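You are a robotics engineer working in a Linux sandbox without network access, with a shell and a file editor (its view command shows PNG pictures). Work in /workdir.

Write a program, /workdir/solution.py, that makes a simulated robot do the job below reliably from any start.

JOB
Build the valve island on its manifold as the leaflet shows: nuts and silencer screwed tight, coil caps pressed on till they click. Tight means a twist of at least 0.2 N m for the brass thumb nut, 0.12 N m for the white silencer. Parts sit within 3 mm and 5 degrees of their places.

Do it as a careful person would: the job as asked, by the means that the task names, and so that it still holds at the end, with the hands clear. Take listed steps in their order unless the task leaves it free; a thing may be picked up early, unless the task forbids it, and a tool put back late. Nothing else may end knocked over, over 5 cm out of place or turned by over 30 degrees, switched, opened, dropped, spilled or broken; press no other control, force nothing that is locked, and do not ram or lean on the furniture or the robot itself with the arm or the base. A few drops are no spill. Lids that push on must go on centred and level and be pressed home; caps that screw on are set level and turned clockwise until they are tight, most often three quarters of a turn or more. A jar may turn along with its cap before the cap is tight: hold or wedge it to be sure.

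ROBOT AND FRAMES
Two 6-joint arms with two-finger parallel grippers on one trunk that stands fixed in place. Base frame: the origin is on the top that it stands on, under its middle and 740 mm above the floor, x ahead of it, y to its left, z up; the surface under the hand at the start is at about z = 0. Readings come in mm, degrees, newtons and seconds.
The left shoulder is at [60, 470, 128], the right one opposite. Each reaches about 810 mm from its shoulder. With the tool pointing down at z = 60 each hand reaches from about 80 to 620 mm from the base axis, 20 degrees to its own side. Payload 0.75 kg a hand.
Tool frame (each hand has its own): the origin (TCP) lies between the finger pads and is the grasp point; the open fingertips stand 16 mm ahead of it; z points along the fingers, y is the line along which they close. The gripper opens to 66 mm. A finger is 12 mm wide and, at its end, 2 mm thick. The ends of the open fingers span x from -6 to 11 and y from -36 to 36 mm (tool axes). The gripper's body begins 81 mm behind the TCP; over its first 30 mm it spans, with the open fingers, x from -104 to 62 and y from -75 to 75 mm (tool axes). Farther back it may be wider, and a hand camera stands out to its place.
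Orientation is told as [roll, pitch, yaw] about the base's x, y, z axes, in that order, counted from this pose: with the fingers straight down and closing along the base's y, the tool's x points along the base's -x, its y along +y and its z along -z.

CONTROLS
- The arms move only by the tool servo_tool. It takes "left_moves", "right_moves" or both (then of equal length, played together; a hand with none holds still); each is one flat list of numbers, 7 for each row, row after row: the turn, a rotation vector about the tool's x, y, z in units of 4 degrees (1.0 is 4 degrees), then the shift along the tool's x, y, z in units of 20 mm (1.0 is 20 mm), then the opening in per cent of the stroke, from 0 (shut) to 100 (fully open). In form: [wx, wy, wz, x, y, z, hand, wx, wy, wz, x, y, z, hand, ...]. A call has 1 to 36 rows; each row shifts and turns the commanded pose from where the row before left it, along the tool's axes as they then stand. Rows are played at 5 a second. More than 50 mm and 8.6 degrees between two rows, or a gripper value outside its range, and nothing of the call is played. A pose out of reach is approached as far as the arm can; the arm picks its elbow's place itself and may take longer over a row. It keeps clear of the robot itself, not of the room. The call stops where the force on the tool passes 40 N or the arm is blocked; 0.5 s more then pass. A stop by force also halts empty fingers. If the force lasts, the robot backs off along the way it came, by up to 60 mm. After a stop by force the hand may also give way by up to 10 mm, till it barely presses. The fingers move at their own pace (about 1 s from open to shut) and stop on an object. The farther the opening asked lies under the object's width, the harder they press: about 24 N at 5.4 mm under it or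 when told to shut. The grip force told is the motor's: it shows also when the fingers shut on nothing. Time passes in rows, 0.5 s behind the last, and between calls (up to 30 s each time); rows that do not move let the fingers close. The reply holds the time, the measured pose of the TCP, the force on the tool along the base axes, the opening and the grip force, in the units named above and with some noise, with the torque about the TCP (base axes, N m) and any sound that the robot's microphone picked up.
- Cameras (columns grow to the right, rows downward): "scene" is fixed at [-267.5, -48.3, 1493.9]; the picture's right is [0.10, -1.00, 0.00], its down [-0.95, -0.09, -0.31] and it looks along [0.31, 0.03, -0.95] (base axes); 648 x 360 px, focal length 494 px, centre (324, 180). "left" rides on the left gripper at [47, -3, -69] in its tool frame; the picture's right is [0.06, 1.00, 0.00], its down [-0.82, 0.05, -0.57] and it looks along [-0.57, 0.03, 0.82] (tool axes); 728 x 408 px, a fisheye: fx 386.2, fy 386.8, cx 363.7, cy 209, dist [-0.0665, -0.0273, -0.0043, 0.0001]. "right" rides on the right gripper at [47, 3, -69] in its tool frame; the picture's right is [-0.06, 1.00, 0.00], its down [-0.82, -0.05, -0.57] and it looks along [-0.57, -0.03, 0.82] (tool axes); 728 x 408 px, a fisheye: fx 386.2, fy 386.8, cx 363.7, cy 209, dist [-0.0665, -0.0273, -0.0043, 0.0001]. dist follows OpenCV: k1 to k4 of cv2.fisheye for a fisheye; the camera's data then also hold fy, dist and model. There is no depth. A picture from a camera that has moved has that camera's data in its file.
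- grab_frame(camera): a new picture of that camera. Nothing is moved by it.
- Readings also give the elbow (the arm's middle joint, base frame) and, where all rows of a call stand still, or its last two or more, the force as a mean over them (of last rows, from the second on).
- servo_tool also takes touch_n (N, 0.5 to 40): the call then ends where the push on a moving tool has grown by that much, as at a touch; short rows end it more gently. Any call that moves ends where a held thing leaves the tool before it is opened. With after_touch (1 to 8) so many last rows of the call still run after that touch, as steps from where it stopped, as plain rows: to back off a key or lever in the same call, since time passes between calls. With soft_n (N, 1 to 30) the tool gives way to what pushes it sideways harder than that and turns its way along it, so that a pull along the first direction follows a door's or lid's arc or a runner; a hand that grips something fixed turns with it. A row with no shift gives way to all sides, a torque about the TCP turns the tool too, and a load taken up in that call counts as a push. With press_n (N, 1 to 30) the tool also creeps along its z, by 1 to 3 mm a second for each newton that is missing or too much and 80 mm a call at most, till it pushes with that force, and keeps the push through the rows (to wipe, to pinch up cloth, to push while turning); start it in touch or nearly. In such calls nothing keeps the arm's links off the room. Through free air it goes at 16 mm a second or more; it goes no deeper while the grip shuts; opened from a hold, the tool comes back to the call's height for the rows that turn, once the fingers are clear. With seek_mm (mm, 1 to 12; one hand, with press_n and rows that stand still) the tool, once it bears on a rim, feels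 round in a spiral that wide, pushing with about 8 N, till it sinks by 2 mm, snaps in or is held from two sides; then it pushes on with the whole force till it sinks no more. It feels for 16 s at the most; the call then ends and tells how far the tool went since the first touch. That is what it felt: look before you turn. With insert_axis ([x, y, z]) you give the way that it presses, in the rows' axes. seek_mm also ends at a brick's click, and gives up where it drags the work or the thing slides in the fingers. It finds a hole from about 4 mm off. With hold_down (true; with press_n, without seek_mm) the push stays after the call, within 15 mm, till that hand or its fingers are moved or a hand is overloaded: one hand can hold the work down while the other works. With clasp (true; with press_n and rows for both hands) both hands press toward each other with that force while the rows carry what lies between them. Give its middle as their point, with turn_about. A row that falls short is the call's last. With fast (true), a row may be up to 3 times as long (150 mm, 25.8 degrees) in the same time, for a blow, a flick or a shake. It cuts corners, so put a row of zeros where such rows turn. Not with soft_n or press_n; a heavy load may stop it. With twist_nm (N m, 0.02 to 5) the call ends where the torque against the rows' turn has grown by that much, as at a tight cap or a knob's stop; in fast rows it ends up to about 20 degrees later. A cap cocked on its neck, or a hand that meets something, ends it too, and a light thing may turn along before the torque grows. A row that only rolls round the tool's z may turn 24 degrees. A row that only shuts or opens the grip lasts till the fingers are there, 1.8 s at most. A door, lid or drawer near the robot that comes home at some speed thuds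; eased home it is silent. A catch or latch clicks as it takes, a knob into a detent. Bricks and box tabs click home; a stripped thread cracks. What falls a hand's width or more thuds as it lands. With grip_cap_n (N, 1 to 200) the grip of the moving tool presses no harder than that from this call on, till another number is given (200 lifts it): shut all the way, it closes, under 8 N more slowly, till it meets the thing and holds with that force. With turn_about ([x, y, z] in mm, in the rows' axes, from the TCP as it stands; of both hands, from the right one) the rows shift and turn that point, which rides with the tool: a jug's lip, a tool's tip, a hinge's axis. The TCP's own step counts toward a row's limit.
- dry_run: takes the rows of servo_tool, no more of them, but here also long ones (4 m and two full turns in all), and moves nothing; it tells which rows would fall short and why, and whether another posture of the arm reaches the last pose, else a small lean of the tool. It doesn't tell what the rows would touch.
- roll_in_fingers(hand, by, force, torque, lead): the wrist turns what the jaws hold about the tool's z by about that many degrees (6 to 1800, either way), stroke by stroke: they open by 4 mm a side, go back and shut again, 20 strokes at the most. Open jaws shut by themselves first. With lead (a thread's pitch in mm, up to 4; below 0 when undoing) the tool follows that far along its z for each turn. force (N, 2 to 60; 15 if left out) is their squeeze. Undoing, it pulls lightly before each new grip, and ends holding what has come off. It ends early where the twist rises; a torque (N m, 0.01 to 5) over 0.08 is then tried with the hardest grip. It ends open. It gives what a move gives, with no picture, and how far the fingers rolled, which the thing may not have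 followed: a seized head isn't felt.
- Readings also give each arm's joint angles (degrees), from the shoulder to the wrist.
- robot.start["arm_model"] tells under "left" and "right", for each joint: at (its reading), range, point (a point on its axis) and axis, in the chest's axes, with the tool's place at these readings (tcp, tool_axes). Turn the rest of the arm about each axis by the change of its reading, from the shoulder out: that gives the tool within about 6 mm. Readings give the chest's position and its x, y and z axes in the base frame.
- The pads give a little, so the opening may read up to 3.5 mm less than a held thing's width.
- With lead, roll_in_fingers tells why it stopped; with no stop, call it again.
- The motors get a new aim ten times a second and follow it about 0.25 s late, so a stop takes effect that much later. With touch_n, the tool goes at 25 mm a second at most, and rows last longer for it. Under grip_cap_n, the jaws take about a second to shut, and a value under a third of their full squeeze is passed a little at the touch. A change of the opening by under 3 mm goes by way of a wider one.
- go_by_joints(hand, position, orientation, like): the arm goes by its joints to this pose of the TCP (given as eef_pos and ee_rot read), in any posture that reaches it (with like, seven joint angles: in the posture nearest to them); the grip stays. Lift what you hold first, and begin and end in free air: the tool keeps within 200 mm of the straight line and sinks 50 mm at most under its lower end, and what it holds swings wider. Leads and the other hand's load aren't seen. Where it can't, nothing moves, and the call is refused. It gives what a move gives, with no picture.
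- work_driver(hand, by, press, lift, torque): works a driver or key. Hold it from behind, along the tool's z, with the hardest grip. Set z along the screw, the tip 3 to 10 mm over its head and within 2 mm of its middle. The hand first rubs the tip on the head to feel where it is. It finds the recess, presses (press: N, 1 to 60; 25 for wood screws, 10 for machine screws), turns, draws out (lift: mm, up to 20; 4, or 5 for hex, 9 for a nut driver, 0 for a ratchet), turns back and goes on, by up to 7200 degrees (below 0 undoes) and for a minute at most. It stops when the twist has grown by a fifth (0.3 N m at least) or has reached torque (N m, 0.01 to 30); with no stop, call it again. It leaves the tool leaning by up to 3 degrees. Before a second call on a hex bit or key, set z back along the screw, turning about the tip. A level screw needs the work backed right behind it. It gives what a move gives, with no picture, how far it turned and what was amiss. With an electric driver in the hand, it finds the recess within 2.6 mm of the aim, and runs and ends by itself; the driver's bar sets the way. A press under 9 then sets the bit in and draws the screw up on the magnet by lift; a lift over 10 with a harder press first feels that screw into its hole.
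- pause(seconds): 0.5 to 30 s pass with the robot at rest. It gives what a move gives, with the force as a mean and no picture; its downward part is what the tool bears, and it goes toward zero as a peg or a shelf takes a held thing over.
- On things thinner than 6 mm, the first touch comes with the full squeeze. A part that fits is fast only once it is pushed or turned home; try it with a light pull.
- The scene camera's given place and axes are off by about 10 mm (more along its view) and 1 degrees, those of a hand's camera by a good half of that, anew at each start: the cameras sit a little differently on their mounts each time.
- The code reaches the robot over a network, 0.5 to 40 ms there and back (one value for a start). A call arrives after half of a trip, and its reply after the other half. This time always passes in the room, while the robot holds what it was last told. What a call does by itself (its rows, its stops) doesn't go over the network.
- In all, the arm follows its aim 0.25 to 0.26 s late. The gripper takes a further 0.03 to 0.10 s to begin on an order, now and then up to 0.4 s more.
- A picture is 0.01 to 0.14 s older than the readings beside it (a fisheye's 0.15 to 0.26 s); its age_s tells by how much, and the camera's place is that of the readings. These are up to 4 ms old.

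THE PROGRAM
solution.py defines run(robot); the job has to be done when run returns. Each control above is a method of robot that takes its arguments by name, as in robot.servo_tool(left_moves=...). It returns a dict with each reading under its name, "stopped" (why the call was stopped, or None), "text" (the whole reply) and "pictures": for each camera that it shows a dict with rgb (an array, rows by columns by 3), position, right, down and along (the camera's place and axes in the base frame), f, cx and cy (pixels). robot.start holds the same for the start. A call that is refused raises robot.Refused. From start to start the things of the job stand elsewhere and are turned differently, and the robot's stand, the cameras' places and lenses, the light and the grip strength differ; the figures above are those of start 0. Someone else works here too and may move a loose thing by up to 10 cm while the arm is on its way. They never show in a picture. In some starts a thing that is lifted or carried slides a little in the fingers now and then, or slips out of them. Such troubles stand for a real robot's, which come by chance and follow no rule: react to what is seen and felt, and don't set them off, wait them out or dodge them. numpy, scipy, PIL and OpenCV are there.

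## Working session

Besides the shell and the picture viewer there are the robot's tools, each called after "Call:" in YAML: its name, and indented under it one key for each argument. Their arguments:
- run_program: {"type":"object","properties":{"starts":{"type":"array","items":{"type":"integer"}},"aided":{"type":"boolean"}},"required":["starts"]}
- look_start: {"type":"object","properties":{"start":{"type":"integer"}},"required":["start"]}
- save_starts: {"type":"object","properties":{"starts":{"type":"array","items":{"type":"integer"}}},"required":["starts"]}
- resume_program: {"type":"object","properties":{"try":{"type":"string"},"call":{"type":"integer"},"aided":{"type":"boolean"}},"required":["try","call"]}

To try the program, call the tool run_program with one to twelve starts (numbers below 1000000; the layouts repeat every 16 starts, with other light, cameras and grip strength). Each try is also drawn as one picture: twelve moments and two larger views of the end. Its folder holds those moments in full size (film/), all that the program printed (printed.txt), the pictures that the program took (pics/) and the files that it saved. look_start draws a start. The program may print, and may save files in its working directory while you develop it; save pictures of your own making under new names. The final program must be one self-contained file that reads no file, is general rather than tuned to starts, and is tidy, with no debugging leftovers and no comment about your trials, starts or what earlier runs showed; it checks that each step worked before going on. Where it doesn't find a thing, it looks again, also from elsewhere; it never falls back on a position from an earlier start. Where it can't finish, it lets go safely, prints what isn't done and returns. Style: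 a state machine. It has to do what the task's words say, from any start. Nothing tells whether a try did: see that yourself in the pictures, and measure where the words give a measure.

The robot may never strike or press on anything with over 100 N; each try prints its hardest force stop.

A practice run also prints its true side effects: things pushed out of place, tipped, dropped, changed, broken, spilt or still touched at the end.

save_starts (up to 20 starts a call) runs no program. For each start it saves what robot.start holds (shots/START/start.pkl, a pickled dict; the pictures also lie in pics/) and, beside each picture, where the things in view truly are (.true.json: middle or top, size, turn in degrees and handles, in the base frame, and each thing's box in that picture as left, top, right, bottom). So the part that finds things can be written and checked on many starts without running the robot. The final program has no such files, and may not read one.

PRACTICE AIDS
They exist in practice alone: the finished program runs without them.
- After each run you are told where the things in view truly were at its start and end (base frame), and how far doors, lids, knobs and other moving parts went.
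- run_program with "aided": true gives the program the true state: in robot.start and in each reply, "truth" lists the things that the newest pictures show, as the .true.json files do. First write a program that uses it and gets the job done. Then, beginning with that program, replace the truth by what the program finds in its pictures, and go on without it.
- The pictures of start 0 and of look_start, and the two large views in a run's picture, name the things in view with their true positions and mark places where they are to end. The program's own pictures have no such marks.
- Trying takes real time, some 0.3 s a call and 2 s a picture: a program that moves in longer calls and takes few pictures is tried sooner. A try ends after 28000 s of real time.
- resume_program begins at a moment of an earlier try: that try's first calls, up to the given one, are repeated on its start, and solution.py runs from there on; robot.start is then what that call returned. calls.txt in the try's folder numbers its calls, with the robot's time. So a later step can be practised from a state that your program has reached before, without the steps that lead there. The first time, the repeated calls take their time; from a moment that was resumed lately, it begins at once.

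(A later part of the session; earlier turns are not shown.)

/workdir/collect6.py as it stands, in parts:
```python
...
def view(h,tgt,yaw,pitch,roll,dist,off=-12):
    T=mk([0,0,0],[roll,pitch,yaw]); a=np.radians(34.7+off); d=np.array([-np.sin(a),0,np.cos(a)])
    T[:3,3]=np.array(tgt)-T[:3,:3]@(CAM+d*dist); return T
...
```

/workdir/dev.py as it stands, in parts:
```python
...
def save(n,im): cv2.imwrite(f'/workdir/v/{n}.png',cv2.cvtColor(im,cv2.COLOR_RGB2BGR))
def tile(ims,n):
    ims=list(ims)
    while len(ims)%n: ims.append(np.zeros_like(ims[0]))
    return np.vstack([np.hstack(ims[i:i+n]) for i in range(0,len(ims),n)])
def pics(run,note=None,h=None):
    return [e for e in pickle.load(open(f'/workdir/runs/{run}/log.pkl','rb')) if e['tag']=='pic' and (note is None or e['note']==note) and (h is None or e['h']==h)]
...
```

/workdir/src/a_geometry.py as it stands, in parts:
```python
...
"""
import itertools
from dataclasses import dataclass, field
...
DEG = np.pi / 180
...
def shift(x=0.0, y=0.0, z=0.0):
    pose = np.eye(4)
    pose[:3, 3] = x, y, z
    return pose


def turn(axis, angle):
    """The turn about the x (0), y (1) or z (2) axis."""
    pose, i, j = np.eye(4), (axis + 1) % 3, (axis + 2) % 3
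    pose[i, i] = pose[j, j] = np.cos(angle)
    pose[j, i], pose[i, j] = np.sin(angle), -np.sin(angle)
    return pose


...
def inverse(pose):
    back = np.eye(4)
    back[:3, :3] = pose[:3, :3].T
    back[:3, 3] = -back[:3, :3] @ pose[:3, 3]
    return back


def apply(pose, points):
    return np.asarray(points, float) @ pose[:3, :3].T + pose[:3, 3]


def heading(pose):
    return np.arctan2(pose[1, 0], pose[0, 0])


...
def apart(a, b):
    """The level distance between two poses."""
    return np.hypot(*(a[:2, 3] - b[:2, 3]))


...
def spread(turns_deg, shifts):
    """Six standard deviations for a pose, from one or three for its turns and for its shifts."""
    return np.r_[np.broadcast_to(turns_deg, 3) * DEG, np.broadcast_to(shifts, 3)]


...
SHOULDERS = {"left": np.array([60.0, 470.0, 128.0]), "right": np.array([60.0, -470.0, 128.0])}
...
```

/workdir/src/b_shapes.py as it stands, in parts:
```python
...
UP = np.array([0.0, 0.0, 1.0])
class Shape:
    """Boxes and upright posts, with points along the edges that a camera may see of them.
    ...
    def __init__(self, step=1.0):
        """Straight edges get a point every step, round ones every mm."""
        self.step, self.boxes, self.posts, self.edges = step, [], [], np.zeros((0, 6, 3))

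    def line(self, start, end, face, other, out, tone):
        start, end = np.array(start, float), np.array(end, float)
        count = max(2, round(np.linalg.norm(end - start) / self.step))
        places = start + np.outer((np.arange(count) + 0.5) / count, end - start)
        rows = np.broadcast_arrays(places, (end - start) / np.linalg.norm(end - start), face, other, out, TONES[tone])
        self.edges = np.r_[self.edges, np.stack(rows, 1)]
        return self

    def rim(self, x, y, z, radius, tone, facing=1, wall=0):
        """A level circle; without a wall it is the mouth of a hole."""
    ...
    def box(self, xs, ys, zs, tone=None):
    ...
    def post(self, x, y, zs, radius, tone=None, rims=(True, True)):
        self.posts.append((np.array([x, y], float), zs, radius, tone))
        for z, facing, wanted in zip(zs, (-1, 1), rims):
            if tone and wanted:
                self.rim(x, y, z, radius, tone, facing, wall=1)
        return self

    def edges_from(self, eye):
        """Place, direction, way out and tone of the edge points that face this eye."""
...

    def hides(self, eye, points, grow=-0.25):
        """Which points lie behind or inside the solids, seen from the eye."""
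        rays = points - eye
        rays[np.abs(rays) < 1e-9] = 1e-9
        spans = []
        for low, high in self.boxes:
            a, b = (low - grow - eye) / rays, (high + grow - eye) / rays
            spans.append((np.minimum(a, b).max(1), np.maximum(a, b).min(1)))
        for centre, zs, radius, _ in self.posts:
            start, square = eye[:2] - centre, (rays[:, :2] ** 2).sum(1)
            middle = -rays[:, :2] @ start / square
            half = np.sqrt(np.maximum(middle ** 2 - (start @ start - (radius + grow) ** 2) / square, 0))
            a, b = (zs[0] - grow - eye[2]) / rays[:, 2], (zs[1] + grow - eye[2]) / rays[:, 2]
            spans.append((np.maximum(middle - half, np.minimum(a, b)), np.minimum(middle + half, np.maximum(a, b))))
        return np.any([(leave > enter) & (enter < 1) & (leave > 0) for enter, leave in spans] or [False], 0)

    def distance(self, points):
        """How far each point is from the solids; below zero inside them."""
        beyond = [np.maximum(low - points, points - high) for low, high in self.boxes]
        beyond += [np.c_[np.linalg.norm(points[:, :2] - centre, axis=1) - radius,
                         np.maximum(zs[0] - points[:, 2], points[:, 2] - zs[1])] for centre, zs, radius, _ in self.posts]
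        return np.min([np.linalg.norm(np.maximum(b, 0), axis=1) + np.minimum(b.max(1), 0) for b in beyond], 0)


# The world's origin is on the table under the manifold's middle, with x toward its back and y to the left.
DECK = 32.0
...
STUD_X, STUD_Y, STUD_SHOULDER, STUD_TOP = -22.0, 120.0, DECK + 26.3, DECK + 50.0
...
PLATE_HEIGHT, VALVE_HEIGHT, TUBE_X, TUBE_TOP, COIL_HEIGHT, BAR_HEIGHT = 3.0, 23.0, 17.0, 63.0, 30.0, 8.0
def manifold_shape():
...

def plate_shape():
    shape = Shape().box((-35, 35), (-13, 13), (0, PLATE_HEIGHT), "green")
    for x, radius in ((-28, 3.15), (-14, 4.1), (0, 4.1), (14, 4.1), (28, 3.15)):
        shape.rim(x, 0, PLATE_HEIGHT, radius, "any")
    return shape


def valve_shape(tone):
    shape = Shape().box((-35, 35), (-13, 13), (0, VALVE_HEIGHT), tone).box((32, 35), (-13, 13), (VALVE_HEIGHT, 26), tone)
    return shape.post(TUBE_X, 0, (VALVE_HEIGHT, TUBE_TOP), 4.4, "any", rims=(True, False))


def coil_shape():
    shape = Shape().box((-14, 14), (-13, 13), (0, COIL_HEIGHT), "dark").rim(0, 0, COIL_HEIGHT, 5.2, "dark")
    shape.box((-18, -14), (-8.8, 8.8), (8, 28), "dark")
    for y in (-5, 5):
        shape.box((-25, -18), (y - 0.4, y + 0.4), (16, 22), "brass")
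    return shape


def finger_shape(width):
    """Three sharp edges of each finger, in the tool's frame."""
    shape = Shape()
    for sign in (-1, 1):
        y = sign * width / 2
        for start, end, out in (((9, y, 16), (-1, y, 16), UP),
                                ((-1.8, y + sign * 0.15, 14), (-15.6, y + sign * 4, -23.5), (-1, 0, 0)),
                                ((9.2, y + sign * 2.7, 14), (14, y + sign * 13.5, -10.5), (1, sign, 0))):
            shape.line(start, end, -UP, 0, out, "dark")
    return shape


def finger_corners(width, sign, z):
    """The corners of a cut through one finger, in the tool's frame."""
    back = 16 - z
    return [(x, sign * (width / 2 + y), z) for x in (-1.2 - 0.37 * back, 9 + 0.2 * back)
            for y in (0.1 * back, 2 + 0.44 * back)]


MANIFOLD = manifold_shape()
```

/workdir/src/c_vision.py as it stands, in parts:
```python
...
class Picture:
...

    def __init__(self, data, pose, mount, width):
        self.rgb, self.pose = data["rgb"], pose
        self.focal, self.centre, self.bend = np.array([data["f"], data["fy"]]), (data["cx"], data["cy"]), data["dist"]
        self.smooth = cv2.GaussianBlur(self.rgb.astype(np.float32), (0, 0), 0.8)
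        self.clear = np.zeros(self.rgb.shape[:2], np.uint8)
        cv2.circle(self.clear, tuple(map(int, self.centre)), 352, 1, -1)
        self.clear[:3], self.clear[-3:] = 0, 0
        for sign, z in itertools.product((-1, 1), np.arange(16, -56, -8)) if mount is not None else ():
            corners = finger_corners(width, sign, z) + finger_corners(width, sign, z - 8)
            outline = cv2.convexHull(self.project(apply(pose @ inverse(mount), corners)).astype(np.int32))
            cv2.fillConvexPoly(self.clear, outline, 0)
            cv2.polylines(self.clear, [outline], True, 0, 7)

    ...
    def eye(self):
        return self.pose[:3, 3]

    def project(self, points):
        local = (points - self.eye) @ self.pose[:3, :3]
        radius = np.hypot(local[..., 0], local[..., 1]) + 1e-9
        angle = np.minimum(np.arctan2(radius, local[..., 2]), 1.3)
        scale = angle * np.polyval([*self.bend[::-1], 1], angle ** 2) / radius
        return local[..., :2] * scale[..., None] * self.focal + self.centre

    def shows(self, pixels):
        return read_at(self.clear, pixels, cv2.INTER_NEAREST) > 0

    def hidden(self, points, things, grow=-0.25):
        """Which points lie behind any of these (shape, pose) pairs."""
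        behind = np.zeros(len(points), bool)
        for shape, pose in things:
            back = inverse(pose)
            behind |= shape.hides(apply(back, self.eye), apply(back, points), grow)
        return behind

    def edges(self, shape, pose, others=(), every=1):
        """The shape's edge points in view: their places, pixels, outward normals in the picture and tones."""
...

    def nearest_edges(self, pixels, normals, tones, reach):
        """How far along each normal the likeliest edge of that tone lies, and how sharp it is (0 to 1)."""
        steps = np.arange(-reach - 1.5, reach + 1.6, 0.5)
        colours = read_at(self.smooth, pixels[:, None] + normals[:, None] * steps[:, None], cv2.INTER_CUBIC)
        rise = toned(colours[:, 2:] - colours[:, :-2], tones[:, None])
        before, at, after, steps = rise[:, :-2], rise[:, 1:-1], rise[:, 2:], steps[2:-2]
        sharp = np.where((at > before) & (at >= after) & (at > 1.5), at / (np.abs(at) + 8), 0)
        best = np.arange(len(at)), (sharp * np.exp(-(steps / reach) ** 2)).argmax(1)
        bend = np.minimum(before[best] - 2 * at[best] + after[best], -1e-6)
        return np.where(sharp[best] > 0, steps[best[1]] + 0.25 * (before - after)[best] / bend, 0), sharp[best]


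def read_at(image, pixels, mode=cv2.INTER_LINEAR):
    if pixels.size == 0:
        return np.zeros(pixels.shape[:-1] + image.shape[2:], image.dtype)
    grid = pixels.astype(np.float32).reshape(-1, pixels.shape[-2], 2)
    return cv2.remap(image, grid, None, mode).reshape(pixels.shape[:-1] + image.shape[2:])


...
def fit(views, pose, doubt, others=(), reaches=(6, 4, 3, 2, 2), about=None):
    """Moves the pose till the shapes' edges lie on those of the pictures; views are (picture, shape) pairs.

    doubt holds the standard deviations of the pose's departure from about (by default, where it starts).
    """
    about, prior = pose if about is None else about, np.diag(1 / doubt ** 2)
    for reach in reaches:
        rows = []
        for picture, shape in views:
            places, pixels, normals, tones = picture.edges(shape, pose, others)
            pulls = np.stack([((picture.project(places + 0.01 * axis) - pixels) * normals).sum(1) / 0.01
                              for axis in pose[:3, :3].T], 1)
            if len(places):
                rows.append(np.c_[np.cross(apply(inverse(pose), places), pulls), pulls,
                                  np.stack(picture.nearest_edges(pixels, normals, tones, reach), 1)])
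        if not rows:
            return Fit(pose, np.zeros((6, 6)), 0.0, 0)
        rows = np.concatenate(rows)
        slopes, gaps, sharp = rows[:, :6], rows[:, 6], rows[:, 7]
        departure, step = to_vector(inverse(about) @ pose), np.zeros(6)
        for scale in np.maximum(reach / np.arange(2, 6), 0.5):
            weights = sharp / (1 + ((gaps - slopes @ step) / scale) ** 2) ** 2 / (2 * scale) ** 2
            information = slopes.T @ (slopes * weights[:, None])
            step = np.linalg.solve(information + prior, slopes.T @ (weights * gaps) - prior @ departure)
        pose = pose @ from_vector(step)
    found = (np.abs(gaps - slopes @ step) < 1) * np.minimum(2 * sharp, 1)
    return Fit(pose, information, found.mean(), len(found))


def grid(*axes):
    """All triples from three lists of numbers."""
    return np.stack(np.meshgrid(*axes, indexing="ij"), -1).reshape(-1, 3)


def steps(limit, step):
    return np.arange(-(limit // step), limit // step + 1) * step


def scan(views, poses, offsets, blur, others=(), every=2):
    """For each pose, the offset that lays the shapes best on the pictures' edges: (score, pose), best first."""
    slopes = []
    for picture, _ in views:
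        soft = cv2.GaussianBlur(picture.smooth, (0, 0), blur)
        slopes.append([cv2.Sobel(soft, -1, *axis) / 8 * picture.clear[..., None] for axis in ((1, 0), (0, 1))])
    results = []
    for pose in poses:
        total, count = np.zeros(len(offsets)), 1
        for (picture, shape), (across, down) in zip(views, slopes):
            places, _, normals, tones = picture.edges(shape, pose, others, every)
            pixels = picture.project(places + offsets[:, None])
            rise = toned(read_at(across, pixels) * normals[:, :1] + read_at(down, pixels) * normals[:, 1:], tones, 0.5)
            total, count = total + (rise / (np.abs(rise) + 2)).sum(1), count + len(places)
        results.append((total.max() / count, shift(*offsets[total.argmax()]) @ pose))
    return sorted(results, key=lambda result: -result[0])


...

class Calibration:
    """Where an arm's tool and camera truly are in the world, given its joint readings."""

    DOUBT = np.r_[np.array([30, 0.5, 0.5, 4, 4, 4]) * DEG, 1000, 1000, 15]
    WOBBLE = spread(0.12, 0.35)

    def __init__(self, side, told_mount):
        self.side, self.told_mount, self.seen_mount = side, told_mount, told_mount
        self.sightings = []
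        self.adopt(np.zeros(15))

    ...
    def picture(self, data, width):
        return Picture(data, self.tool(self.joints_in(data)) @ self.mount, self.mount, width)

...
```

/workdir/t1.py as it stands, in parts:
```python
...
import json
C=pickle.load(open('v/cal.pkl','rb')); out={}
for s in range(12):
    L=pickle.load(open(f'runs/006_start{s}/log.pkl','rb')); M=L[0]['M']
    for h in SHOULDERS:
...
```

```bash
cd /workdir; python3 - <<'E'
s=open('src/b_shapes.py').read()
a=s.index('def plate_shape'); b=s.index('def finger_shape')
s=s[:a]+'''def plate_shape():
    shape = Shape().box((-34.85, 34.85), (-12.9, 12.9), (0, PLATE_HEIGHT), "green")
    for x, radius in ((-28, 3.17), (-14, 4.1), (0, 4.1), (14, 4.1), (28, 3.17)):
        shape.rim(x, 0, PLATE_HEIGHT, radius, "any")
    return shape


def valve_shape(tone):
    shape = Shape().box((-34.8, 34.8), (-12.85, 12.85), (0, VALVE_HEIGHT), tone)
    shape.box((32.1, 34.8), (-12.85, 12.85), (VALVE_HEIGHT, 26), tone)
    shape.post(TUBE_X, 0, (VALVE_HEIGHT, TUBE_TOP - 2), 4.42, "any", rims=(True, False))
    return shape.rim(TUBE_X, 0, TUBE_TOP - 1, 3.55, "any")


def coil_shape():
    shape = Shape().box((-13.87, 13.87), (-12.87, 12.87), (0, COIL_HEIGHT), "dark").rim(0, 0, COIL_HEIGHT, 5.2, "dark")
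    shape.box((-17.9, -13.87), (-8.8, 8.8), (8.3, 25.9), "dark")
    for y in (-5, 5):
        shape.box((-24.9, -17.9), (y - 0.4, y + 0.4), (16.3, 22), "brass")
    return shape


def bar_shape():
    shape = Shape(2).box((-133.9, 133.9), (-7.93, 7.93), (0.2, BAR_HEIGHT - 0.2), "dark")
    return shape.rim(-STUD_Y, 0, BAR_HEIGHT, 3.55, "dark").rim(STUD_Y, 0, BAR_HEIGHT, 3.55, "dark")


def cap_shape():
    return Shape().post(0, 0, (0, 12.2), 9.47, "yellow").post(0, 0, (12.2, 14), 8.05).rim(0, 0, 14, 8.05, "any")


def nut_shape():
    return Shape().post(0, 0, (0, 6.1), 7).post(0, 0, (6.1, 15.9), 12.35, "brass").rim(0, 0, 15.9, 3.13, "dark")


def silencer_shape():
    shape = Shape().post(0, 0, (0, 10), 6).post(0, 0, (10, 17), 11.4)
    return shape.post(0, 0, (17, 49.6), 11.47, "any").rim(0, 0, 51.1, 9.9, "any")


def leaflet_shape():
    """The board in its own plane: x runs up it from the middle of its foot."""
    shape = Shape(4).box((0, 297), (-211, 211), (-4, 0))
    for start, end, out in (((0, -210), (0, 210), (-1, 0, 0)), ((0, 210), (297, 210), (0, 1, 0)),
                            ((0, -210), (297, -210), (0, -1, 0))):
        shape.line((*start, 0), (*end, 0), UP, 0, out, "light")
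    return shape


def robot_shape():
    """What stands on the table of the robot, in its base frame: the mast and the arms' feet."""
    shape = Shape().post(-10, 0, (0, 45), 50).post(-10, 0, (45, 100), 38).post(-15, 0, (100, 700), 22)
    for x, y, _ in SHOULDERS.values():
        shape.post(x, y, (0, 8), 100).post(x, y, (8, 165), 70)
    return shape


'''+s[b:]
s=s.replace('''MANIFOLD = manifold_shape()
''','''MANIFOLD, LEAFLET, ROBOT = manifold_shape(), leaflet_shape(), robot_shape()
LEAFLET_LEAN = shift(z=4) @ turn(1, -61 * DEG)
TABLE = np.array([[-415.0, -590.0], [365.0, 590.0]])

# Colours against the table's grey: the ranges of red, green and blue as shares of the greatest, and of that.
COLOURS = {"green": ((0, 0.78), (1, 1), (0, 0.85), (0.25, 9)), "blue": ((0, 0.75), (0, 0.9), (1, 1), (0.3, 9)),
           "yellow": ((0.88, 1), (0.85, 1), (0, 0.62), (0.4, 9)), "brass": ((0.95, 1), (0.6, 1), (0, 0.8), (0.3, 9)),
           "white": ((0.85, 1), (0.85, 1), (0.8, 1), (1.05, 9)), "grey": ((0.85, 1), (0.85, 1), (0.85, 1), (0.62, 9)),
           "black": ((0.8, 1), (0.8, 1), (0.8, 1), (0, 0.85)), "steel": ((0.96, 1), (0.85, 1), (0.75, 0.97), (0.2, 1.4))}


@dataclass(eq=False)
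class Kind:
    """A kind of part. Its frame is at its foot, with x along its length; the fingers close along its y."""
    name: str
    shape: Shape
    colour: str
    length: float
    width: float
    top: float
    ends: int  # How many turns about z leave it alike; 0 if it is round.
    patches: list  # Where its top shows its colour.
    rest: float = 0.0  # How far over the table it may lie.


RING = [(np.cos(a), np.sin(a)) for a in np.arange(8) * np.pi / 4]
VALVE_TOP = list(itertools.product(range(-28, 9, 6), (-8, 0, 8)))
PLATE = Kind("seal plate", plate_shape(), "green", 70, 26, PLATE_HEIGHT, 2,
             list(itertools.product(range(-28, 29, 7), (-8.5, 8.5))), rest=14)
BLUE_VALVE = Kind("blue valve", valve_shape("blue"), "blue", 70, 26, VALVE_HEIGHT, 1, VALVE_TOP)
SILVER_VALVE = Kind("silver valve", valve_shape("any"), "grey", 70, 26, VALVE_HEIGHT, 1, VALVE_TOP)
BAR = Kind("clamp bar", bar_shape(), "steel", 268, 16, BAR_HEIGHT, 2, [(x, 0) for x in range(-108, 109, 9)], rest=8)
NUT = Kind("brass nut", nut_shape(), "brass", 25, 25, 16, 0, [(8 * x, 8 * y) for x, y in RING])
SILENCER = Kind("silencer", silencer_shape(), "white", 23, 23, 51, 0, [(5 * x, 5 * y) for x, y in RING])
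COIL = Kind("coil", coil_shape(), "black", 28, 26, COIL_HEIGHT, 1, [(9 * x, 9 * y) for x, y in RING])
CAP = Kind("coil cap", cap_shape(), "yellow", 19, 19, 14, 0, [(0, 0)] + [(3 * x, 3 * y) for x, y in RING])
KINDS = (PLATE, BLUE_VALVE, CAP, NUT, BAR, COIL, SILENCER, SILVER_VALVE)
''')
open('src/b_shapes.py','w').write(s)
s=open('src/c_vision.py').read()
s=s.replace('''    def __init__(self, data, pose, mount, width):
        self.rgb, self.pose = data["rgb"], pose''','''    def __init__(self, data, pose, mount, width, grey=150.0):
        self.rgb, self.pose, self.grey = data["rgb"], pose, grey''')
s=s.replace('''    def hidden(self, points, things''','''    def colours(self, points):
        """The colours at these places against the table's grey, and which of the places are in view."""
        pixels = self.project(points)
        return (read_at(self.smooth, pixels) / self.grey).astype(np.float32), self.shows(pixels)

    def hidden(self, points, things''')
s=s.replace("self.sightings = []\n","self.sightings, self.grey = [], 150.0\n").replace("@ self.mount, self.mount, width)","@ self.mount, self.mount, width, self.grey)")
s=s.replace('''class Calibration:''','''def find_leaflet(pictures):
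    """The pose of the board, which leans back behind the manifold, and how well it matches (0 to 1)."""
    views = [(picture, LEAFLET) for picture in pictures]
    poses = [shift(x=150) @ turn(2, yaw * DEG) @ LEAFLET_LEAN for yaw in steps(12, 1.5)]
    score, pose = scan(views, poses, grid(steps(60, 3), steps(120, 6), [0]), blur=3, every=4)[0]
    return pose, score


def has_colour(colours, name):
    most = colours.max(-1, keepdims=True)
    values, (low, high) = np.concatenate([colours / (most + 1e-9), most], -1), np.transpose(COLOURS[name])
    return ((values >= low - 1e-4) & (values <= high + 1e-4)).all(-1)


def spot(picture, kind, centre, radius, scale=2.0):
    """Places around centre where the outline and colour of the kind's top show: (score, pose), best first."""
    level, axis = kind.top + kind.rest, steps(radius, scale)
    points = grid(axis + centre[0], axis + centre[1], [level]).reshape(len(axis), len(axis), 3)
    colours, seen = picture.colours(points)
    coloured = has_colour(colours, kind.colour) & seen
    if coloured.sum() * scale ** 2 < 0.3 * kind.length * kind.width:
        return []
    layers = np.dstack([np.log(colours + 0.05), coloured]).astype(np.float32)
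    layers[~seen, :3] = np.nan
    long, wide, middle = kind.length / scale, kind.width / scale, (len(axis) - 1) / 2
    best, best_yaw = np.zeros(seen.shape, np.float32), np.zeros(seen.shape)
    span = 1 if not kind.ends else 90 if kind.length < 1.2 * kind.width else 180
    for yaw in np.arange(0, span, 480 / kind.length):
        rotate = cv2.getRotationMatrix2D((middle, middle), -yaw, 1)
        turned = cv2.warpAffine(layers, rotate, seen.shape)
        score = cv2.blur(turned[..., 3], (round(0.7 * wide), round(0.8 * long)))
        for way, half, size in ((0, long / 2, (round(0.7 * wide), 1)), (1, wide / 2, (1, round(0.8 * long)))):
            change = np.abs(np.roll(turned, 1, way) - np.roll(turned, -1, way))
            change = np.nan_to_num(change[..., 0] + change[..., 1] + change[..., 2])
            side = cv2.blur(change / (change + 0.3), size)
            score *= (np.roll(side, round(half), way) * np.roll(side, -round(half), way) + 1e-6) ** 0.5
        score = cv2.warpAffine(score, rotate, seen.shape, flags=cv2.WARP_INVERSE_MAP + cv2.INTER_LINEAR)
        best_yaw[score > best] = yaw * DEG
        best = np.maximum(best, score)
    peaks = np.argwhere((best > 0.12) & (best == cv2.dilate(best, np.ones((11, 11)))))
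    found = [(best[i, j], shift(*points[i, j, :2], kind.rest) @ turn(2, best_yaw[i, j])) for i, j in peaks]
    return sorted(found, key=lambda result: -result[0])


def coloured_share(picture, kind, pose, others=()):
    """The share of the part's top, where that is in view, that has the kind's colour."""
    points = apply(pose, [(x, y, kind.top + 0.5) for x, y in kind.patches])
    colours, seen = picture.colours(points)
    seen &= ~picture.hidden(points, [(kind.shape, pose), *others])
    return has_colour(colours[seen], kind.colour).sum() / max(seen.sum(), 0.4 * len(points))


def examine(picture, kind, pose, others, slack=4.0):
    """Fits a loose part that stands within slack of this pose. Its support counts its colour too."""
    views, swing = [(picture, kind.shape)], (slack + 4) / kind.length if kind.ends else 0
    poses = [pose @ turn(2, yaw * swing) for yaw in ((-1, -0.5, 0, 0.5, 1) if kind.ends else (0,))]
    pose = scan(views, poses, grid(steps(slack, 1), steps(slack, 1), [0]), 1.5, others)[0][1]
    doubt = spread(((8, 2, 5) if kind is BAR else (0.4, 0.4, 5)), (5, 5, 6 if kind.rest else 2))
    found = fit(views, pose, doubt, others, reaches=(5, 3, 2, 2))
    found.support *= min(1.0, coloured_share(picture, kind, found.pose, others) / 0.7)
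    return found


def ways_round(kind, pose):
    """The poses that the outline of the part's top does not tell apart."""
    count = 4 if kind is COIL else 2 if kind.ends == 1 else 1
    return [pose @ turn(2, 2 * np.pi * k / count) for k in range(count)]


class Calibration:''')
open('src/c_vision.py','w').write(s)
E
cat > t4.py <<'E'
from dev import *
from c_vision import *
import json
C=pickle.load(open('v/cal.pkl','rb')); ims=[]
NAME={'green':PLATE,'blue ':BLUE_VALVE,'silve':SILVER_VALVE,'black':COIL,'clamp':BAR,'yello':CAP}
for s in map(int,sys.argv[1:]):
    t0=time.time(); L=pickle.load(open(f'runs/006_start{s}/log.pkl','rb')); M=L[0]['M']; P=[]
    for h in SHOULDERS:
        Q=[C[s,h].picture(e['pic'],66) for e in pics(f'006_start{s}','survey',h)]
        G=grid(np.arange(-400,130,20),np.arange(-560,561,20),[0.]); grey=np.median(np.concatenate([c[k]*150 for c,k in (p.colours(G) for p in Q)]),0)
        for p in Q: p.grey=grey
        P+=Q
    lp,sc=find_leaflet(P); fixed=[(MANIFOLD,np.eye(4)),(LEAFLET,lp),(ROBOT,C[s,'left'].base)]; t1=time.time()
    parts=[]; rep=[]
    for kind in KINDS:
        cands=[]
        for p in P:
            for sc_,T in spot(p,kind,p.eye,400):
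                c=apply(T,[[0,0,kind.top]])
                if (c[0,:2]>TABLE[0]).all() and (c[0,:2]<TABLE[1]).all() and np.hypot(*(c[0]-p.eye)[:2])<400 and not p.hidden(c,fixed,3)[0]: cands.append((sc_,T))
        cands.sort(key=lambda c:-c[0]); tried=[]; res=[]
        for sc_,T in cands:
            if len(tried)>=10: break
            if any(apart(T,U)<12 for U in tried) or any(k.shape.distance(apply(inverse(U),apply(T,[[0,0,kind.rest+3]])))[0]<6 for k,U,_ in parts): continue
            tried.append(T); others=fixed+[(k.shape,U) for k,U,_ in parts if apart(T,U)<200]
            n=[len(p.edges(kind.shape,T,others,3)[0])/np.linalg.norm(p.eye-T[:3,3]) for p in P]; V=[P[i] for i in np.argsort(n)[::-1][:3] if n[i]>.45*max(n)]
            F=[[examine(p,kind,U,others) for p in V] for U in ways_round(kind,T)]; sc2=[np.mean([f.support for f in r]) for r in F]; k=int(np.argmax(sc2)); f=max(F[k],key=lambda f:f.support)
            tr=[t for t in L[0]['truth'] if NAME[t['name'][:5]] is kind and np.hypot(*(np.array(t['centre'][:2])-M[:2]-f.pose[:2,3]))<15]
            dy=(np.degrees(heading(f.pose))-tr[0]['yaw']-90)%(360/kind.ends) if tr and kind.ends else 0; dy=min(dy,360/max(kind.ends,1)-dy)
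            res.append(f"{'*' if tr else ''}{sc_:.2f}/{sc2[k]:.2f}"+(f"({sorted(sc2)[-2]:.2f})" if len(sc2)>1 else '')+f"v{len(V)}"+(f' YAW{dy:.0f}' if dy>5 else ''))
            if sc2[k]>.6: parts.append((kind,f.pose,sc2[k]))
        print(s,kind.name,len(cands),' '.join(res))
    print('leaflet',round(sc,2),'time',round(t1-t0),round(time.time()-t1),len(parts))
E
python3 t4.py 0 3 10
```

```text
Traceback (most recent call last):
  File "/workdir/t4.py", line 9, in <module>
    Q=[C[s,h].picture(e['pic'],66) for e in pics(f'006_start{s}','survey',h)]
       ~~~~~~~~~~~~~~^^^^^^^^^^^^^
  File "/workdir/src/c_vision.py", line 262, in picture
    return Picture(data, self.tool(self.joints_in(data)) @ self.mount, self.mount, width, self.grey)
                                                                                          ^^^^^^^^^
AttributeError: 'Calibration' object has no attribute 'grey'
```

```bash
cd /workdir; python3 - <<'E'
from dev import *
from c_vision import *
C=pickle.load(open('v/cal.pkl','rb'))
for c in C.values(): c.grey=150.
pickle.dump(C,open('v/cal.pkl','wb'))
E
python3 t4.py 0 3 10
```

```text
0 seal plate 44 *0.50/0.98v3 *0.49/0.97v3 *0.49/0.96v3 *0.49/0.95v3 0.19/0.28v3 0.17/0.24v3 0.16/0.21v3 0.16/0.23v3 0.16/0.30v3 0.16/0.28v3
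0 blue valve 9 *0.48/0.79(0.65)v3 *0.46/0.80(0.58)v3
0 coil cap 15 *0.58/0.88v3 0.56/0.72v2 *0.56/0.75v3 *0.49/0.82v3 0.31/0.05v3 0.22/0.16v3 0.17/0.11v3 0.14/0.00v3 0.13/0.12v2
0 brass nut 91 0.61/0.74v2 0.50/0.32v3 0.49/0.27v3 0.47/0.89v3 0.46/0.35v3 0.41/0.39v3 0.37/0.31v3 0.34/0.23v3 0.34/0.28v3 0.34/0.28v3
0 clamp bar 26 *0.26/0.69v3 YAW88 0.23/0.26v2 0.22/0.29v2 0.20/0.27v3 0.19/0.28v3 0.18/0.13v3 0.17/0.17v3 0.17/0.07v3 0.17/0.23v2 0.16/0.27v3
0 coil 208 0.61/0.28(0.22)v3 0.61/0.40(0.39)v3 *0.56/0.87(0.60)v3 *0.56/0.80(0.48)v3 *0.52/0.32(0.30)v3 YAW96 *0.52/0.81(0.49)v3 *0.52/0.81(0.62)v3 0.42/0.41(0.41)v3 0.42/0.36(0.34)v3 0.41/0.21(0.20)v3
0 silencer 87 0.54/0.78v3 0.33/0.35v3 0.32/0.10v3 0.31/0.41v3 0.30/0.32v3 0.29/0.12v3 0.29/0.47v3 0.29/0.42v3 0.29/0.46v3 0.29/0.46v3
0 silver valve 275 *0.48/0.76(0.60)v3 *0.43/0.78(0.65)v3 0.33/0.34(0.31)v3 0.32/0.50(0.50)v3 0.31/0.46(0.41)v3 0.30/0.49(0.44)v3 0.29/0.39(0.34)v3 0.29/0.40(0.40)v3 0.27/0.44(0.40)v3 0.27/0.46(0.39)v3
leaflet 0.85 time 5 114 20
3 seal plate 32 *0.51/0.94v3 *0.49/0.93v3 *0.49/0.98v3 *0.45/0.94v3 0.30/0.46v3 0.19/0.09v3 0.18/0.03v3 0.18/0.32v3 0.17/0.03v3 0.17/0.16v3
3 blue valve 8 *0.47/0.84(0.57)v3 *0.41/0.75(0.57)v3
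3 coil cap 28 0.58/0.74v3 *0.58/0.77v3 *0.57/0.74v3 *0.57/0.77v3 0.30/0.20v3 0.14/0.08v3
3 brass nut 92 0.58/0.88v3 0.54/0.84v2 0.52/0.25v3 0.51/0.33v3 0.51/0.25v3 0.44/0.32v3 0.43/0.34v3 0.40/0.22v3 0.40/0.16v3 0.37/0.34v3
3 clamp bar 16 0.30/0.25v2 0.27/0.21v3 0.24/0.44v1 0.24/0.24v2 0.23/0.27v1 0.22/0.21v3 0.20/0.21v2 0.19/0.48v2 0.19/0.15v3 0.18/0.21v3
3 coil 206 0.66/0.31(0.28)v3 *0.64/0.34(0.30)v3 YAW7 *0.61/0.75(0.70)v3 YAW180 0.61/0.22(0.22)v3 *0.57/0.83(0.51)v3 *0.54/0.35(0.34)v3 YAW93 *0.49/0.58(0.57)v3 0.49/0.37(0.33)v3 *0.47/0.35(0.35)v3 YAW99 0.43/0.42(0.37)v3
3 silencer 90 0.54/0.77v3 0.27/0.22v3 0.27/0.41v3 0.27/0.51v3 0.26/0.40v3 0.26/0.43v3 0.26/0.30v3 0.26/0.19v3 0.26/0.43v3 0.25/0.46v3
3 silver valve 276 *0.54/0.84(0.61)v3 *0.50/0.93(0.68)v3 0.31/0.44(0.40)v3 0.29/0.45(0.45)v3 0.29/0.48(0.35)v3 0.28/0.51(0.45)v3 0.27/0.40(0.38)v3 0.27/0.41(0.39)v3 0.27/0.40(0.35)v3 0.27/0.40(0.40)v3
leaflet 0.85 time 5 98 17
10 seal plate 53 *0.50/0.83v3 *0.49/0.95v3 *0.49/0.96v3 *0.47/0.95v3 *0.45/0.11v3 *0.25/0.15v3 YAW31 0.21/0.05v3 0.20/0.17v3 0.19/0.00v3 0.18/0.18v3
10 blue valve 10 *0.53/0.74(0.50)v3 *0.48/0.27(0.19)v3 YAW12 *0.42/0.77(0.58)v3
10 coil cap 23 *0.57/0.78v3 *0.56/0.70v3 *0.55/0.78v3 0.55/0.81v3 0.16/0.05v3 0.16/0.00v3 0.12/0.10v3
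10 brass nut 101 0.56/0.30v3 0.54/0.34v3 0.53/0.27v3 0.52/0.81v3 0.52/0.24v3 0.48/0.76v3 0.45/0.26v3 0.43/0.33v3 0.42/0.32v3 0.41/0.15v3
10 clamp bar 22 *0.44/0.71v3 YAW90 0.25/0.18v1 0.23/0.27v1 0.23/0.22v1 0.23/0.20v2 0.20/0.25v2 0.17/0.28v3 0.17/0.12v3 0.17/0.20v3 0.16/0.24v2
10 coil 262 0.64/0.28(0.27)v3 *0.58/0.85(0.57)v2 YAW180 *0.57/0.80(0.53)v3 *0.54/0.72(0.58)v3 *0.48/0.83(0.71)v3 0.42/0.38(0.32)v2 0.40/0.30(0.29)v3 0.39/0.32(0.30)v3 0.39/0.32(0.31)v3 0.38/0.40(0.39)v3
10 silencer 90 0.59/0.73v3 0.36/0.38v3 0.35/0.41v3 0.32/0.07v3 0.32/0.16v3 0.32/0.28v3 0.31/0.42v3 0.30/0.29v3 0.30/0.31v3 0.29/0.18v3
10 silver valve 375 *0.55/0.86(0.59)v3 *0.44/0.67(0.55)v3 0.35/0.57(0.44)v3 0.32/0.38(0.32)v3 0.27/0.41(0.32)v3 0.27/0.37(0.31)v3 0.27/0.30(0.28)v3 0.27/0.53(0.49)v3 0.27/0.31(0.31)v3 0.27/0.38(0.37)v3
leaflet 0.76 time 3 95 20
```

```bash
cd /workdir; python3 - <<'E'
s=open('src/b_shapes.py').read()
a=s.index('    def hides('); b=s.index("# The world's origin")
s=s[:a]+'''    @functools.cached_property
    def solids(self):
        """The boxes' low and high corners; the posts' middles, feet, tops and radii; a ball round them all."""
        boxes = np.reshape(self.boxes, (-1, 2, 3))
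        posts = np.reshape([(*centre, *zs, radius) for centre, zs, radius, _ in self.posts], (-1, 5))
        corners = np.r_[boxes.reshape(-1, 3), posts[:, :3] - posts[:, 4:] * (1, 1, 0),
                        posts[:, [0, 1, 3]] + posts[:, 4:] * (1, 1, 0)]
        ball = (corners.min(0) + corners.max(0)) / 2, np.linalg.norm(np.ptp(corners, axis=0)) / 2
        return boxes[:, 0], boxes[:, 1], posts[:, :2], *posts[:, 2:].T, ball

    def hides(self, eye, points, grow):
        """Which points lie behind or inside the solids, seen from the eye."""
        lows, highs, middles, feet, tops, radii, _ = self.solids
        rays = points - eye + 1e-9
        a, b = (lows - grow - eye) / rays[:, None], (highs + grow - eye) / rays[:, None]
        square, starts = (rays[:, :2] ** 2).sum(1, keepdims=True), eye[:2] - middles
        nearest = -rays[:, :2] @ starts.T / square
        half = np.sqrt(np.maximum(nearest ** 2 - ((starts ** 2).sum(1) - (radii + grow) ** 2) / square, 0))
        c, d = (feet - grow - eye[2]) / rays[:, 2:], (tops + grow - eye[2]) / rays[:, 2:]
        enter = np.hstack([np.minimum(a, b).max(2), np.maximum(nearest - half, np.minimum(c, d))])
        leave = np.hstack([np.maximum(a, b).min(2), np.minimum(nearest + half, np.maximum(c, d))])
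        return ((leave > enter) & (enter < 1) & (leave > 0)).any(1)

    def distance(self, points):
        """How far each point is from the solids; below zero inside them."""
        lows, highs, middles, feet, tops, radii, _ = self.solids
        points = points[:, None]
        beside = np.linalg.norm(points[..., :2] - middles, axis=2) - radii
        above = np.maximum(feet - points[..., 2], points[..., 2] - tops)
        beyond = np.hstack([np.maximum(lows - points, points - highs), np.dstack([beside, above, beside - 1e3])])
        return (np.linalg.norm(np.maximum(beyond, 0), axis=2) + np.minimum(beyond.max(2), 0)).min(1)


'''+s[b:]
open('src/b_shapes.py','w').write(s)
s=open('src/a_geometry.py').read()
s=s.replace("import itertools","import functools\nimport itertools")
open('src/a_geometry.py','w').write(s)
s=open('src/c_vision.py').read()
a=s.index('    def hidden('); b=s.index("    def nearest_edges")
s=s[:a]+'''    def slopes(self, blur):
        """How the blurred colours change across and down the picture."""
        if blur not in self.kept_slopes:
            soft = cv2.GaussianBlur(self.smooth, (0, 0), blur)
            self.kept_slopes = {blur: [cv2.Sobel(soft, -1, *way) / 8 * self.clear[..., None] for way in ((1, 0), (0, 1))]}
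        return self.kept_slopes[blur]

    def hidden(self, points, things, grow):
        """Which points lie behind any of these (shape, pose) pairs."""
        behind = np.zeros(len(points), bool)
        if len(points) and things:
            middle = points.mean(0)
            sight, size = middle - self.eye, np.linalg.norm(points - middle, axis=1).max() + grow
            for shape, pose in things:
                centre, radius = shape.solids[-1]
                way = apply(pose, centre) - self.eye
                if np.linalg.norm(way - sight * min(1, way @ sight / (sight @ sight))) < radius + size:
                    back = inverse(pose)
                    behind |= shape.hides(apply(back, self.eye), apply(back, points), grow)
        return behind

    def edge_rows(self, shape, pose, others=(), every=1):
        """The shape's edge points that are in view, in its own frame."""
        rows = shape.edges_from(apply(inverse(pose), self.eye))[::every]
        rows = rows[self.shows(self.project(apply(pose, rows[:, 0])))]
        places = apply(pose, rows[:, 0])
        own = [(shape, pose)] if shape.boxes or shape.posts else []
        return rows[~(self.hidden(places, own, -0.25) | self.hidden(places, others, 0.3))]

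    def trace(self, rows, pose):
        """The places of these edge points, their pixels, their outward normals in the picture and their tones."""
        places = apply(pose, rows[:, :1] + 0.1 * rows[:, :3] * [[0], [1], [1]])
        pixels, along, out = self.project(places).transpose(1, 0, 2)
        normals = (along - pixels)[:, ::-1] * (1, -1)
        normals /= np.linalg.norm(normals, axis=1, keepdims=True) + 1e-12
        normals[(normals * (out - pixels)).sum(1) < 0] *= -1
        return places[:, 0], pixels, normals, rows[:, 3]

    def edges(self, shape, pose, others=(), every=1):
        return self.trace(self.edge_rows(shape, pose, others, every), pose)

'''+s[b:]
s=s.replace('''        self.rgb, self.pose, self.grey = data["rgb"], pose, grey''','''        self.rgb, self.pose, self.grey, self.kept_slopes = data["rgb"], pose, grey, {}''')
s=s.replace('''        scale = angle * np.polyval([*self.bend[::-1], 1], angle ** 2) / radius
''','''        square, k = angle * angle, self.bend
        scale = angle * (1 + square * (k[0] + square * (k[1] + square * (k[2] + square * k[3])))) / radius
''')
s=s.replace('''    for reach in reaches:
        rows = []
        for picture, shape in views:
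            places, pixels, normals, tones = picture.edges(shape, pose, others)
            pulls = np.stack([((picture.project(places + 0.01 * axis) - pixels) * normals).sum(1) / 0.01
                              for axis in pose[:3, :3].T], 1)
            if len(places):
''','''    for count, reach in enumerate(reaches):
        if count % 3 == 0:
            in_view = [(picture, picture.edge_rows(shape, pose, others)) for picture, shape in views]
        rows = []
        for picture, edge_rows in in_view:
            places, pixels, normals, tones = picture.trace(edge_rows, pose)
            pulls = ((picture.project(places + 0.01 * pose[:3, :3].T[:, None]) - pixels) * normals).sum(2).T / 0.01
            if len(places):
''')
a=s.index('    slopes = []\n    for picture, _ in views'); b=s.index("    results = []")
s=s[:a]+s[b:]
s=s.replace('''        for (picture, shape), (across, down) in zip(views, slopes):
''','''        for picture, shape in views:
            across, down = picture.slopes(blur)
''')
s=s.replace("seen &= ~picture.hidden(points, [(kind.shape, pose), *others])","seen &= ~picture.hidden(points, [(kind.shape, pose), *others], 0)")
a=s.index('def spot('); b=s.index("def coloured_share")
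s=s[:a]+'''def outline_scores(picture, kind, points, scale):
    """How well the outline and colour of the kind's top show round each point of a square grid, and at what yaw."""
    colours, seen = picture.colours(points)
    coloured = has_colour(colours, kind.colour) & seen
    layers = np.dstack([np.log(colours + 0.05), coloured]).astype(np.float32)
    layers[~seen, :3] = np.nan
    long, wide, middle = kind.length / scale, kind.width / scale, (len(points) - 1) / 2
    best, best_yaw = np.zeros((2, *seen.shape), np.float32)
    span = 1 if not kind.ends else 90 if kind.length < 1.2 * kind.width else 180
    for yaw in np.arange(0, span, min(12, 640 / kind.length)) if coloured.sum() > 0.3 * long * wide else ():
        rotate = cv2.getRotationMatrix2D((middle, middle), -yaw, 1)
        turned = cv2.warpAffine(layers, rotate, seen.shape)
        score = cv2.blur(turned[..., 3], (round(0.7 * wide), round(0.8 * long)))
        for way, half, size in ((0, long / 2, (round(0.7 * wide), 1)), (1, wide / 2, (1, round(0.8 * long)))):
            change = cv2.transform(cv2.absdiff(np.roll(turned, 1, way), np.roll(turned, -1, way)), np.c_[1.0, 1, 1, 0])
            cv2.patchNaNs(change, 0)
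            side = cv2.blur(change / (change + 0.3), size)
            ends = np.roll(side, round(half), way) * np.roll(side, -round(half), way)
            score *= np.sqrt(np.maximum(ends, 0.25 if half > 50 else 0))
        score = cv2.warpAffine(score, rotate, seen.shape, flags=cv2.WARP_INVERSE_MAP + cv2.INTER_LINEAR)
        best_yaw[score > best] = yaw * DEG
        best = np.maximum(best, score)
    return best, best_yaw, seen


def spot(pictures, kind, others, near=None, radius=400, scale=2.0):
    """Poses where the pictures agree that such a part may stand, best first; near a place, if one is given."""
    size = np.r_[np.ptp(TABLE, axis=0) / scale + 1].astype(int)
    total, views, best, best_yaw = np.zeros((4, *size), np.float32)
    axis = steps(radius, scale)
    for picture in pictures:
        middle = np.round(((picture.eye if near is None else near)[:2] - TABLE[0]) / scale).astype(int)
        x, y = TABLE[0] + scale * middle
        points = grid(x + axis, y + axis, [kind.top + kind.rest]).reshape(len(axis), len(axis), 3)
        score, yaw, seen = outline_scores(picture, kind, points, scale)
        coarse = points[::5, ::5]
        free = ~picture.hidden(coarse.reshape(-1, 3), others, -4).reshape(coarse.shape[:2])
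        seen &= cv2.resize(free.astype(np.uint8), seen.shape, interpolation=cv2.INTER_NEAREST) > 0
        weight = cv2.erode(seen.astype(np.float32), np.ones((11, 11)))
        weight *= (np.hypot(*np.meshgrid(axis, axis)) < radius) / np.linalg.norm(points - picture.eye, axis=2) ** 3
        onto_table = np.c_[np.eye(2), middle[::-1] - len(axis) // 2]
        score, yaw, weight = (cv2.warpAffine(layer, onto_table, size[::-1], flags=cv2.INTER_NEAREST)
                              for layer in (score, yaw, weight))
        total += weight * cv2.GaussianBlur(cv2.dilate(score, np.ones((3, 3))), (3, 3), 0)
        views += weight
        best_yaw = np.where(weight * score ** 3 > best, yaw, best_yaw)
        best = np.maximum(best, weight * score ** 3)
    score = total / (views + 0.2 / 400 ** 3)
    peaks = np.argwhere((score > 0.12) & (score == cv2.dilate(score, np.ones((9, 9)))))
    found = [(score[i, j], shift(*TABLE[0] + (scale * i, scale * j), kind.rest) @ turn(2, best_yaw[i, j])) for i, j in peaks]
    return sorted(found, key=lambda result: -result[0])


'''+s[b:]
open('src/c_vision.py','w').write(s)
s=open('t4.py').read()
a=s.index("        cands=[]"); b=s.index("        cands.sort")
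s=s[:a]+"        t2=time.time(); cands=spot(P,kind,fixed); t2=time.time()-t2\n"+s[b:]
s=s.replace("len(tried)>=10","len(tried)>={PLATE:4,CAP:4,COIL:4,BAR:1,SILENCER:1}.get(kind,2)+3").replace("print(s,kind.name,len(cands)","print(s,kind.name,round(t2,1),len(cands)").replace("-tr[0]['yaw']-90)","-tr[0]['yaw']-90*(kind is not BAR))")
open('t4.py','w').write(s)
E
python3 t4.py 0 3 10
```

```text
0 seal plate 6.1 11 *0.46/0.98v3 *0.46/0.96v3 *0.35/0.96v3 *0.35/0.94v3 0.15/0.15v3 0.15/0.30v3 0.14/0.26v3
0 blue valve 5.3 3 *0.39/0.79(0.64)v3 *0.35/0.78(0.56)v3
0 coil cap 2.1 4 0.51/0.73v2 *0.50/0.74v3 *0.48/0.87v3 *0.41/0.82v3
0 brass nut 2.2 21 0.53/0.74v2 0.45/0.32v3 0.44/0.34v3 0.41/0.36v3 0.39/0.88v3
0 clamp bar 30.8 30 0.22/0.59v3 0.22/0.53v3 *0.21/0.67v3 0.20/0.44v2
0 coil 4.7 66 *0.49/0.84(0.63)v3 0.48/0.44(0.39)v3 *0.45/0.80(0.54)v3 *0.40/0.80(0.51)v3 *0.39/0.81(0.61)v3 0.35/0.54(0.43)v3 0.34/0.47(0.41)v3
0 silencer 1.9 11 0.42/0.78v3 0.21/0.36v3 0.20/0.42v3 0.20/0.38v3
0 silver valve 8.7 61 *0.42/0.76(0.61)v3 *0.29/0.56(0.42)v3 0.27/0.51(0.50)v3 0.27/0.45(0.43)v3 0.23/0.50(0.48)v3
leaflet 0.85 time 3 75 19
3 seal plate 4.9 8 *0.45/0.94v3 *0.43/0.93v3 *0.39/0.93v3 *0.35/0.97v3 *0.27/0.43v3 0.17/0.15v3 0.15/0.00v3
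3 blue valve 4.1 2 *0.43/0.84(0.57)v3 *0.35/0.75(0.57)v3
3 coil cap 1.2 6 0.52/0.73v3 *0.52/0.75v3 *0.51/0.76v3 *0.50/0.76v3 0.15/0.18v3 0.13/0.08v3
3 brass nut 1.3 23 0.50/0.89v3 0.46/0.84v2 0.46/0.25v3 0.44/0.29v3 0.41/0.22v3
3 clamp bar 24.2 20 0.22/0.32v2 0.19/0.23v3 0.19/0.25v2 0.18/0.41v3
3 coil 3.9 70 *0.52/0.76(0.70)v3 YAW180 *0.46/0.83(0.51)v3 *0.43/0.82(0.66)v3 *0.39/0.63(0.52)v3 0.33/0.49(0.46)v3 0.33/0.45(0.42)v3 0.30/0.31(0.31)v3
3 silencer 1.9 19 0.46/0.77v3 0.19/0.46v3 0.18/0.41v3 0.17/0.45v3
3 silver valve 9.0 62 *0.46/0.84(0.59)v3 *0.39/0.93(0.67)v3 0.24/0.45(0.43)v3 0.24/0.39(0.34)v3 0.23/0.44(0.43)v3
leaflet 0.85 time 3 62 19
10 seal plate 4.3 6 *0.41/0.96v3 *0.40/0.93v3 *0.39/0.95v3 *0.33/0.95v3 0.15/0.03v3 0.14/0.05v3
10 blue valve 3.4 2 *0.34/0.66(0.45)v3 *0.29/0.61(0.46)v3
10 coil cap 1.5 4 *0.52/0.71v3 *0.52/0.78v3 *0.50/0.78v3 0.43/0.80v3
10 brass nut 1.8 24 0.45/0.25v3 0.45/0.82v3 0.45/0.25v3 0.43/0.76v3 0.42/0.26v3
10 clamp bar 21.4 18 0.27/0.63v3 0.17/0.20v2 0.17/0.24v1 0.16/0.18v2
10 coil 3.4 81 *0.48/0.72(0.57)v3 *0.42/0.84(0.60)v2 YAW180 *0.41/0.57(0.54)v3 *0.40/0.79(0.52)v3 0.33/0.36(0.33)v3 0.30/0.37(0.32)v2 0.29/0.44(0.36)v3
10 silencer 1.2 17 0.48/0.73v3 0.22/0.41v3 0.22/0.44v3 0.21/0.53v3
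10 silver valve 6.5 72 *0.31/0.86(0.61)v3 *0.31/0.65(0.44)v3 0.23/0.34(0.31)v3 0.22/0.43(0.36)v3 0.21/0.25(0.20)v3
leaflet 0.76 time 3 53 19
```

```bash
cd /workdir; cat > t1.py <<'E'
from dev import *
from c_vision import *
C=pickle.load(open('v/cal.pkl','rb')); ims=[]
for s in range(12):
    L=pickle.load(open(f'runs/006_start{s}/log.pkl','rb')); t=[t for t in L[0]['truth'] if 'bar' in t['name']][0]; print(s,np.array(t['centre'])-[*L[0]['M'][:2],0],t['yaw'],t['tilt'],t['foot_top_z'])
    best=[]
    for h in SHOULDERS:
        for e in pics(f'006_start{s}','survey',h):
            p=C[s,h].picture(e['pic'],66); G=grid([-120,-90],np.arange(-150,151,10),[8]); best.append((p.shows(p.project(G)).mean(),p))
    p=max(best,key=lambda b:b[0])[1]
    v,u=np.mgrid[:230,:480]; P=np.stack([-30-v/1.3,185-u/1.3,np.full(u.shape,8.)],-1); im=read_at(p.rgb,p.project(P)); cv2.putText(im,str(s),(5,18),0,.6,(255,255,0),2); ims.append(im)
save('a',tile(ims,3))
import json
for s in range(12,16):
    T=json.load(open(f'shots/{s}/pics/000_scene.true.json'))['things']; print(s,[(t['centre'],t['yaw'],t['tilt']) for t in T if 'bar' in t['name'] or t['tilt']>0],sorted([t['centre'][:2] for t in T if 'plate' in t['name']]))
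E
python3 t1.py
```

```text
0 [-130.   45.   10.] -112.0 3 [0.0, 21.0]
1 [-157.   38.    4.] -91.0 0 [0.0, 8.0]
2 [-138.   19.   12.] -88.0 0 [8.0, 16.0]
3 [-103.  -20.   10.] -102.0 2 [0.0, 19.0]
4 [-90. -23.   8.] -96.0 33 [0.0, 15.0]
5 [-116.   -3.   12.] -95.0 0 [8.0, 16.0]
6 [-134.   18.   12.] -90.0 0 [8.0, 16.0]
7 [-123.   -1.   12.] -88.0 0 [8.0, 16.0]
8 [-113.   17.   12.] -89.0 0 [8.0, 16.0]
9 [-71. -79.   4.] -83.0 0 [0.0, 8.0]
10 [-129.    2.   12.] -88.0 0 [8.0, 16.0]
11 [-89. -74.   6.] -72.0 2 [0.0, 12.0]
12 [([201.0, 60.0, 4.0], -82.0, 0)] [[430.0, 327.0], [430.0, 383.0], [430.0, 439.0], [432.0, 274.0]]
13 [([195.0, -55.0, 12.0], -90.0, 0)] [[379.0, 233.0], [380.0, 283.0], [380.0, 339.0], [381.0, 185.0]]
14 [([234.0, -50.0, 4.0], -85.0, 0)] [[379.0, 170.0], [379.0, 280.0], [380.0, 227.0], [380.0, 339.0]]
15 [([224.0, -56.0, 9.0], -81.0, 2)] [[430.0, 171.0], [430.0, 229.0], [430.0, 283.0], [430.0, 339.0]]
```

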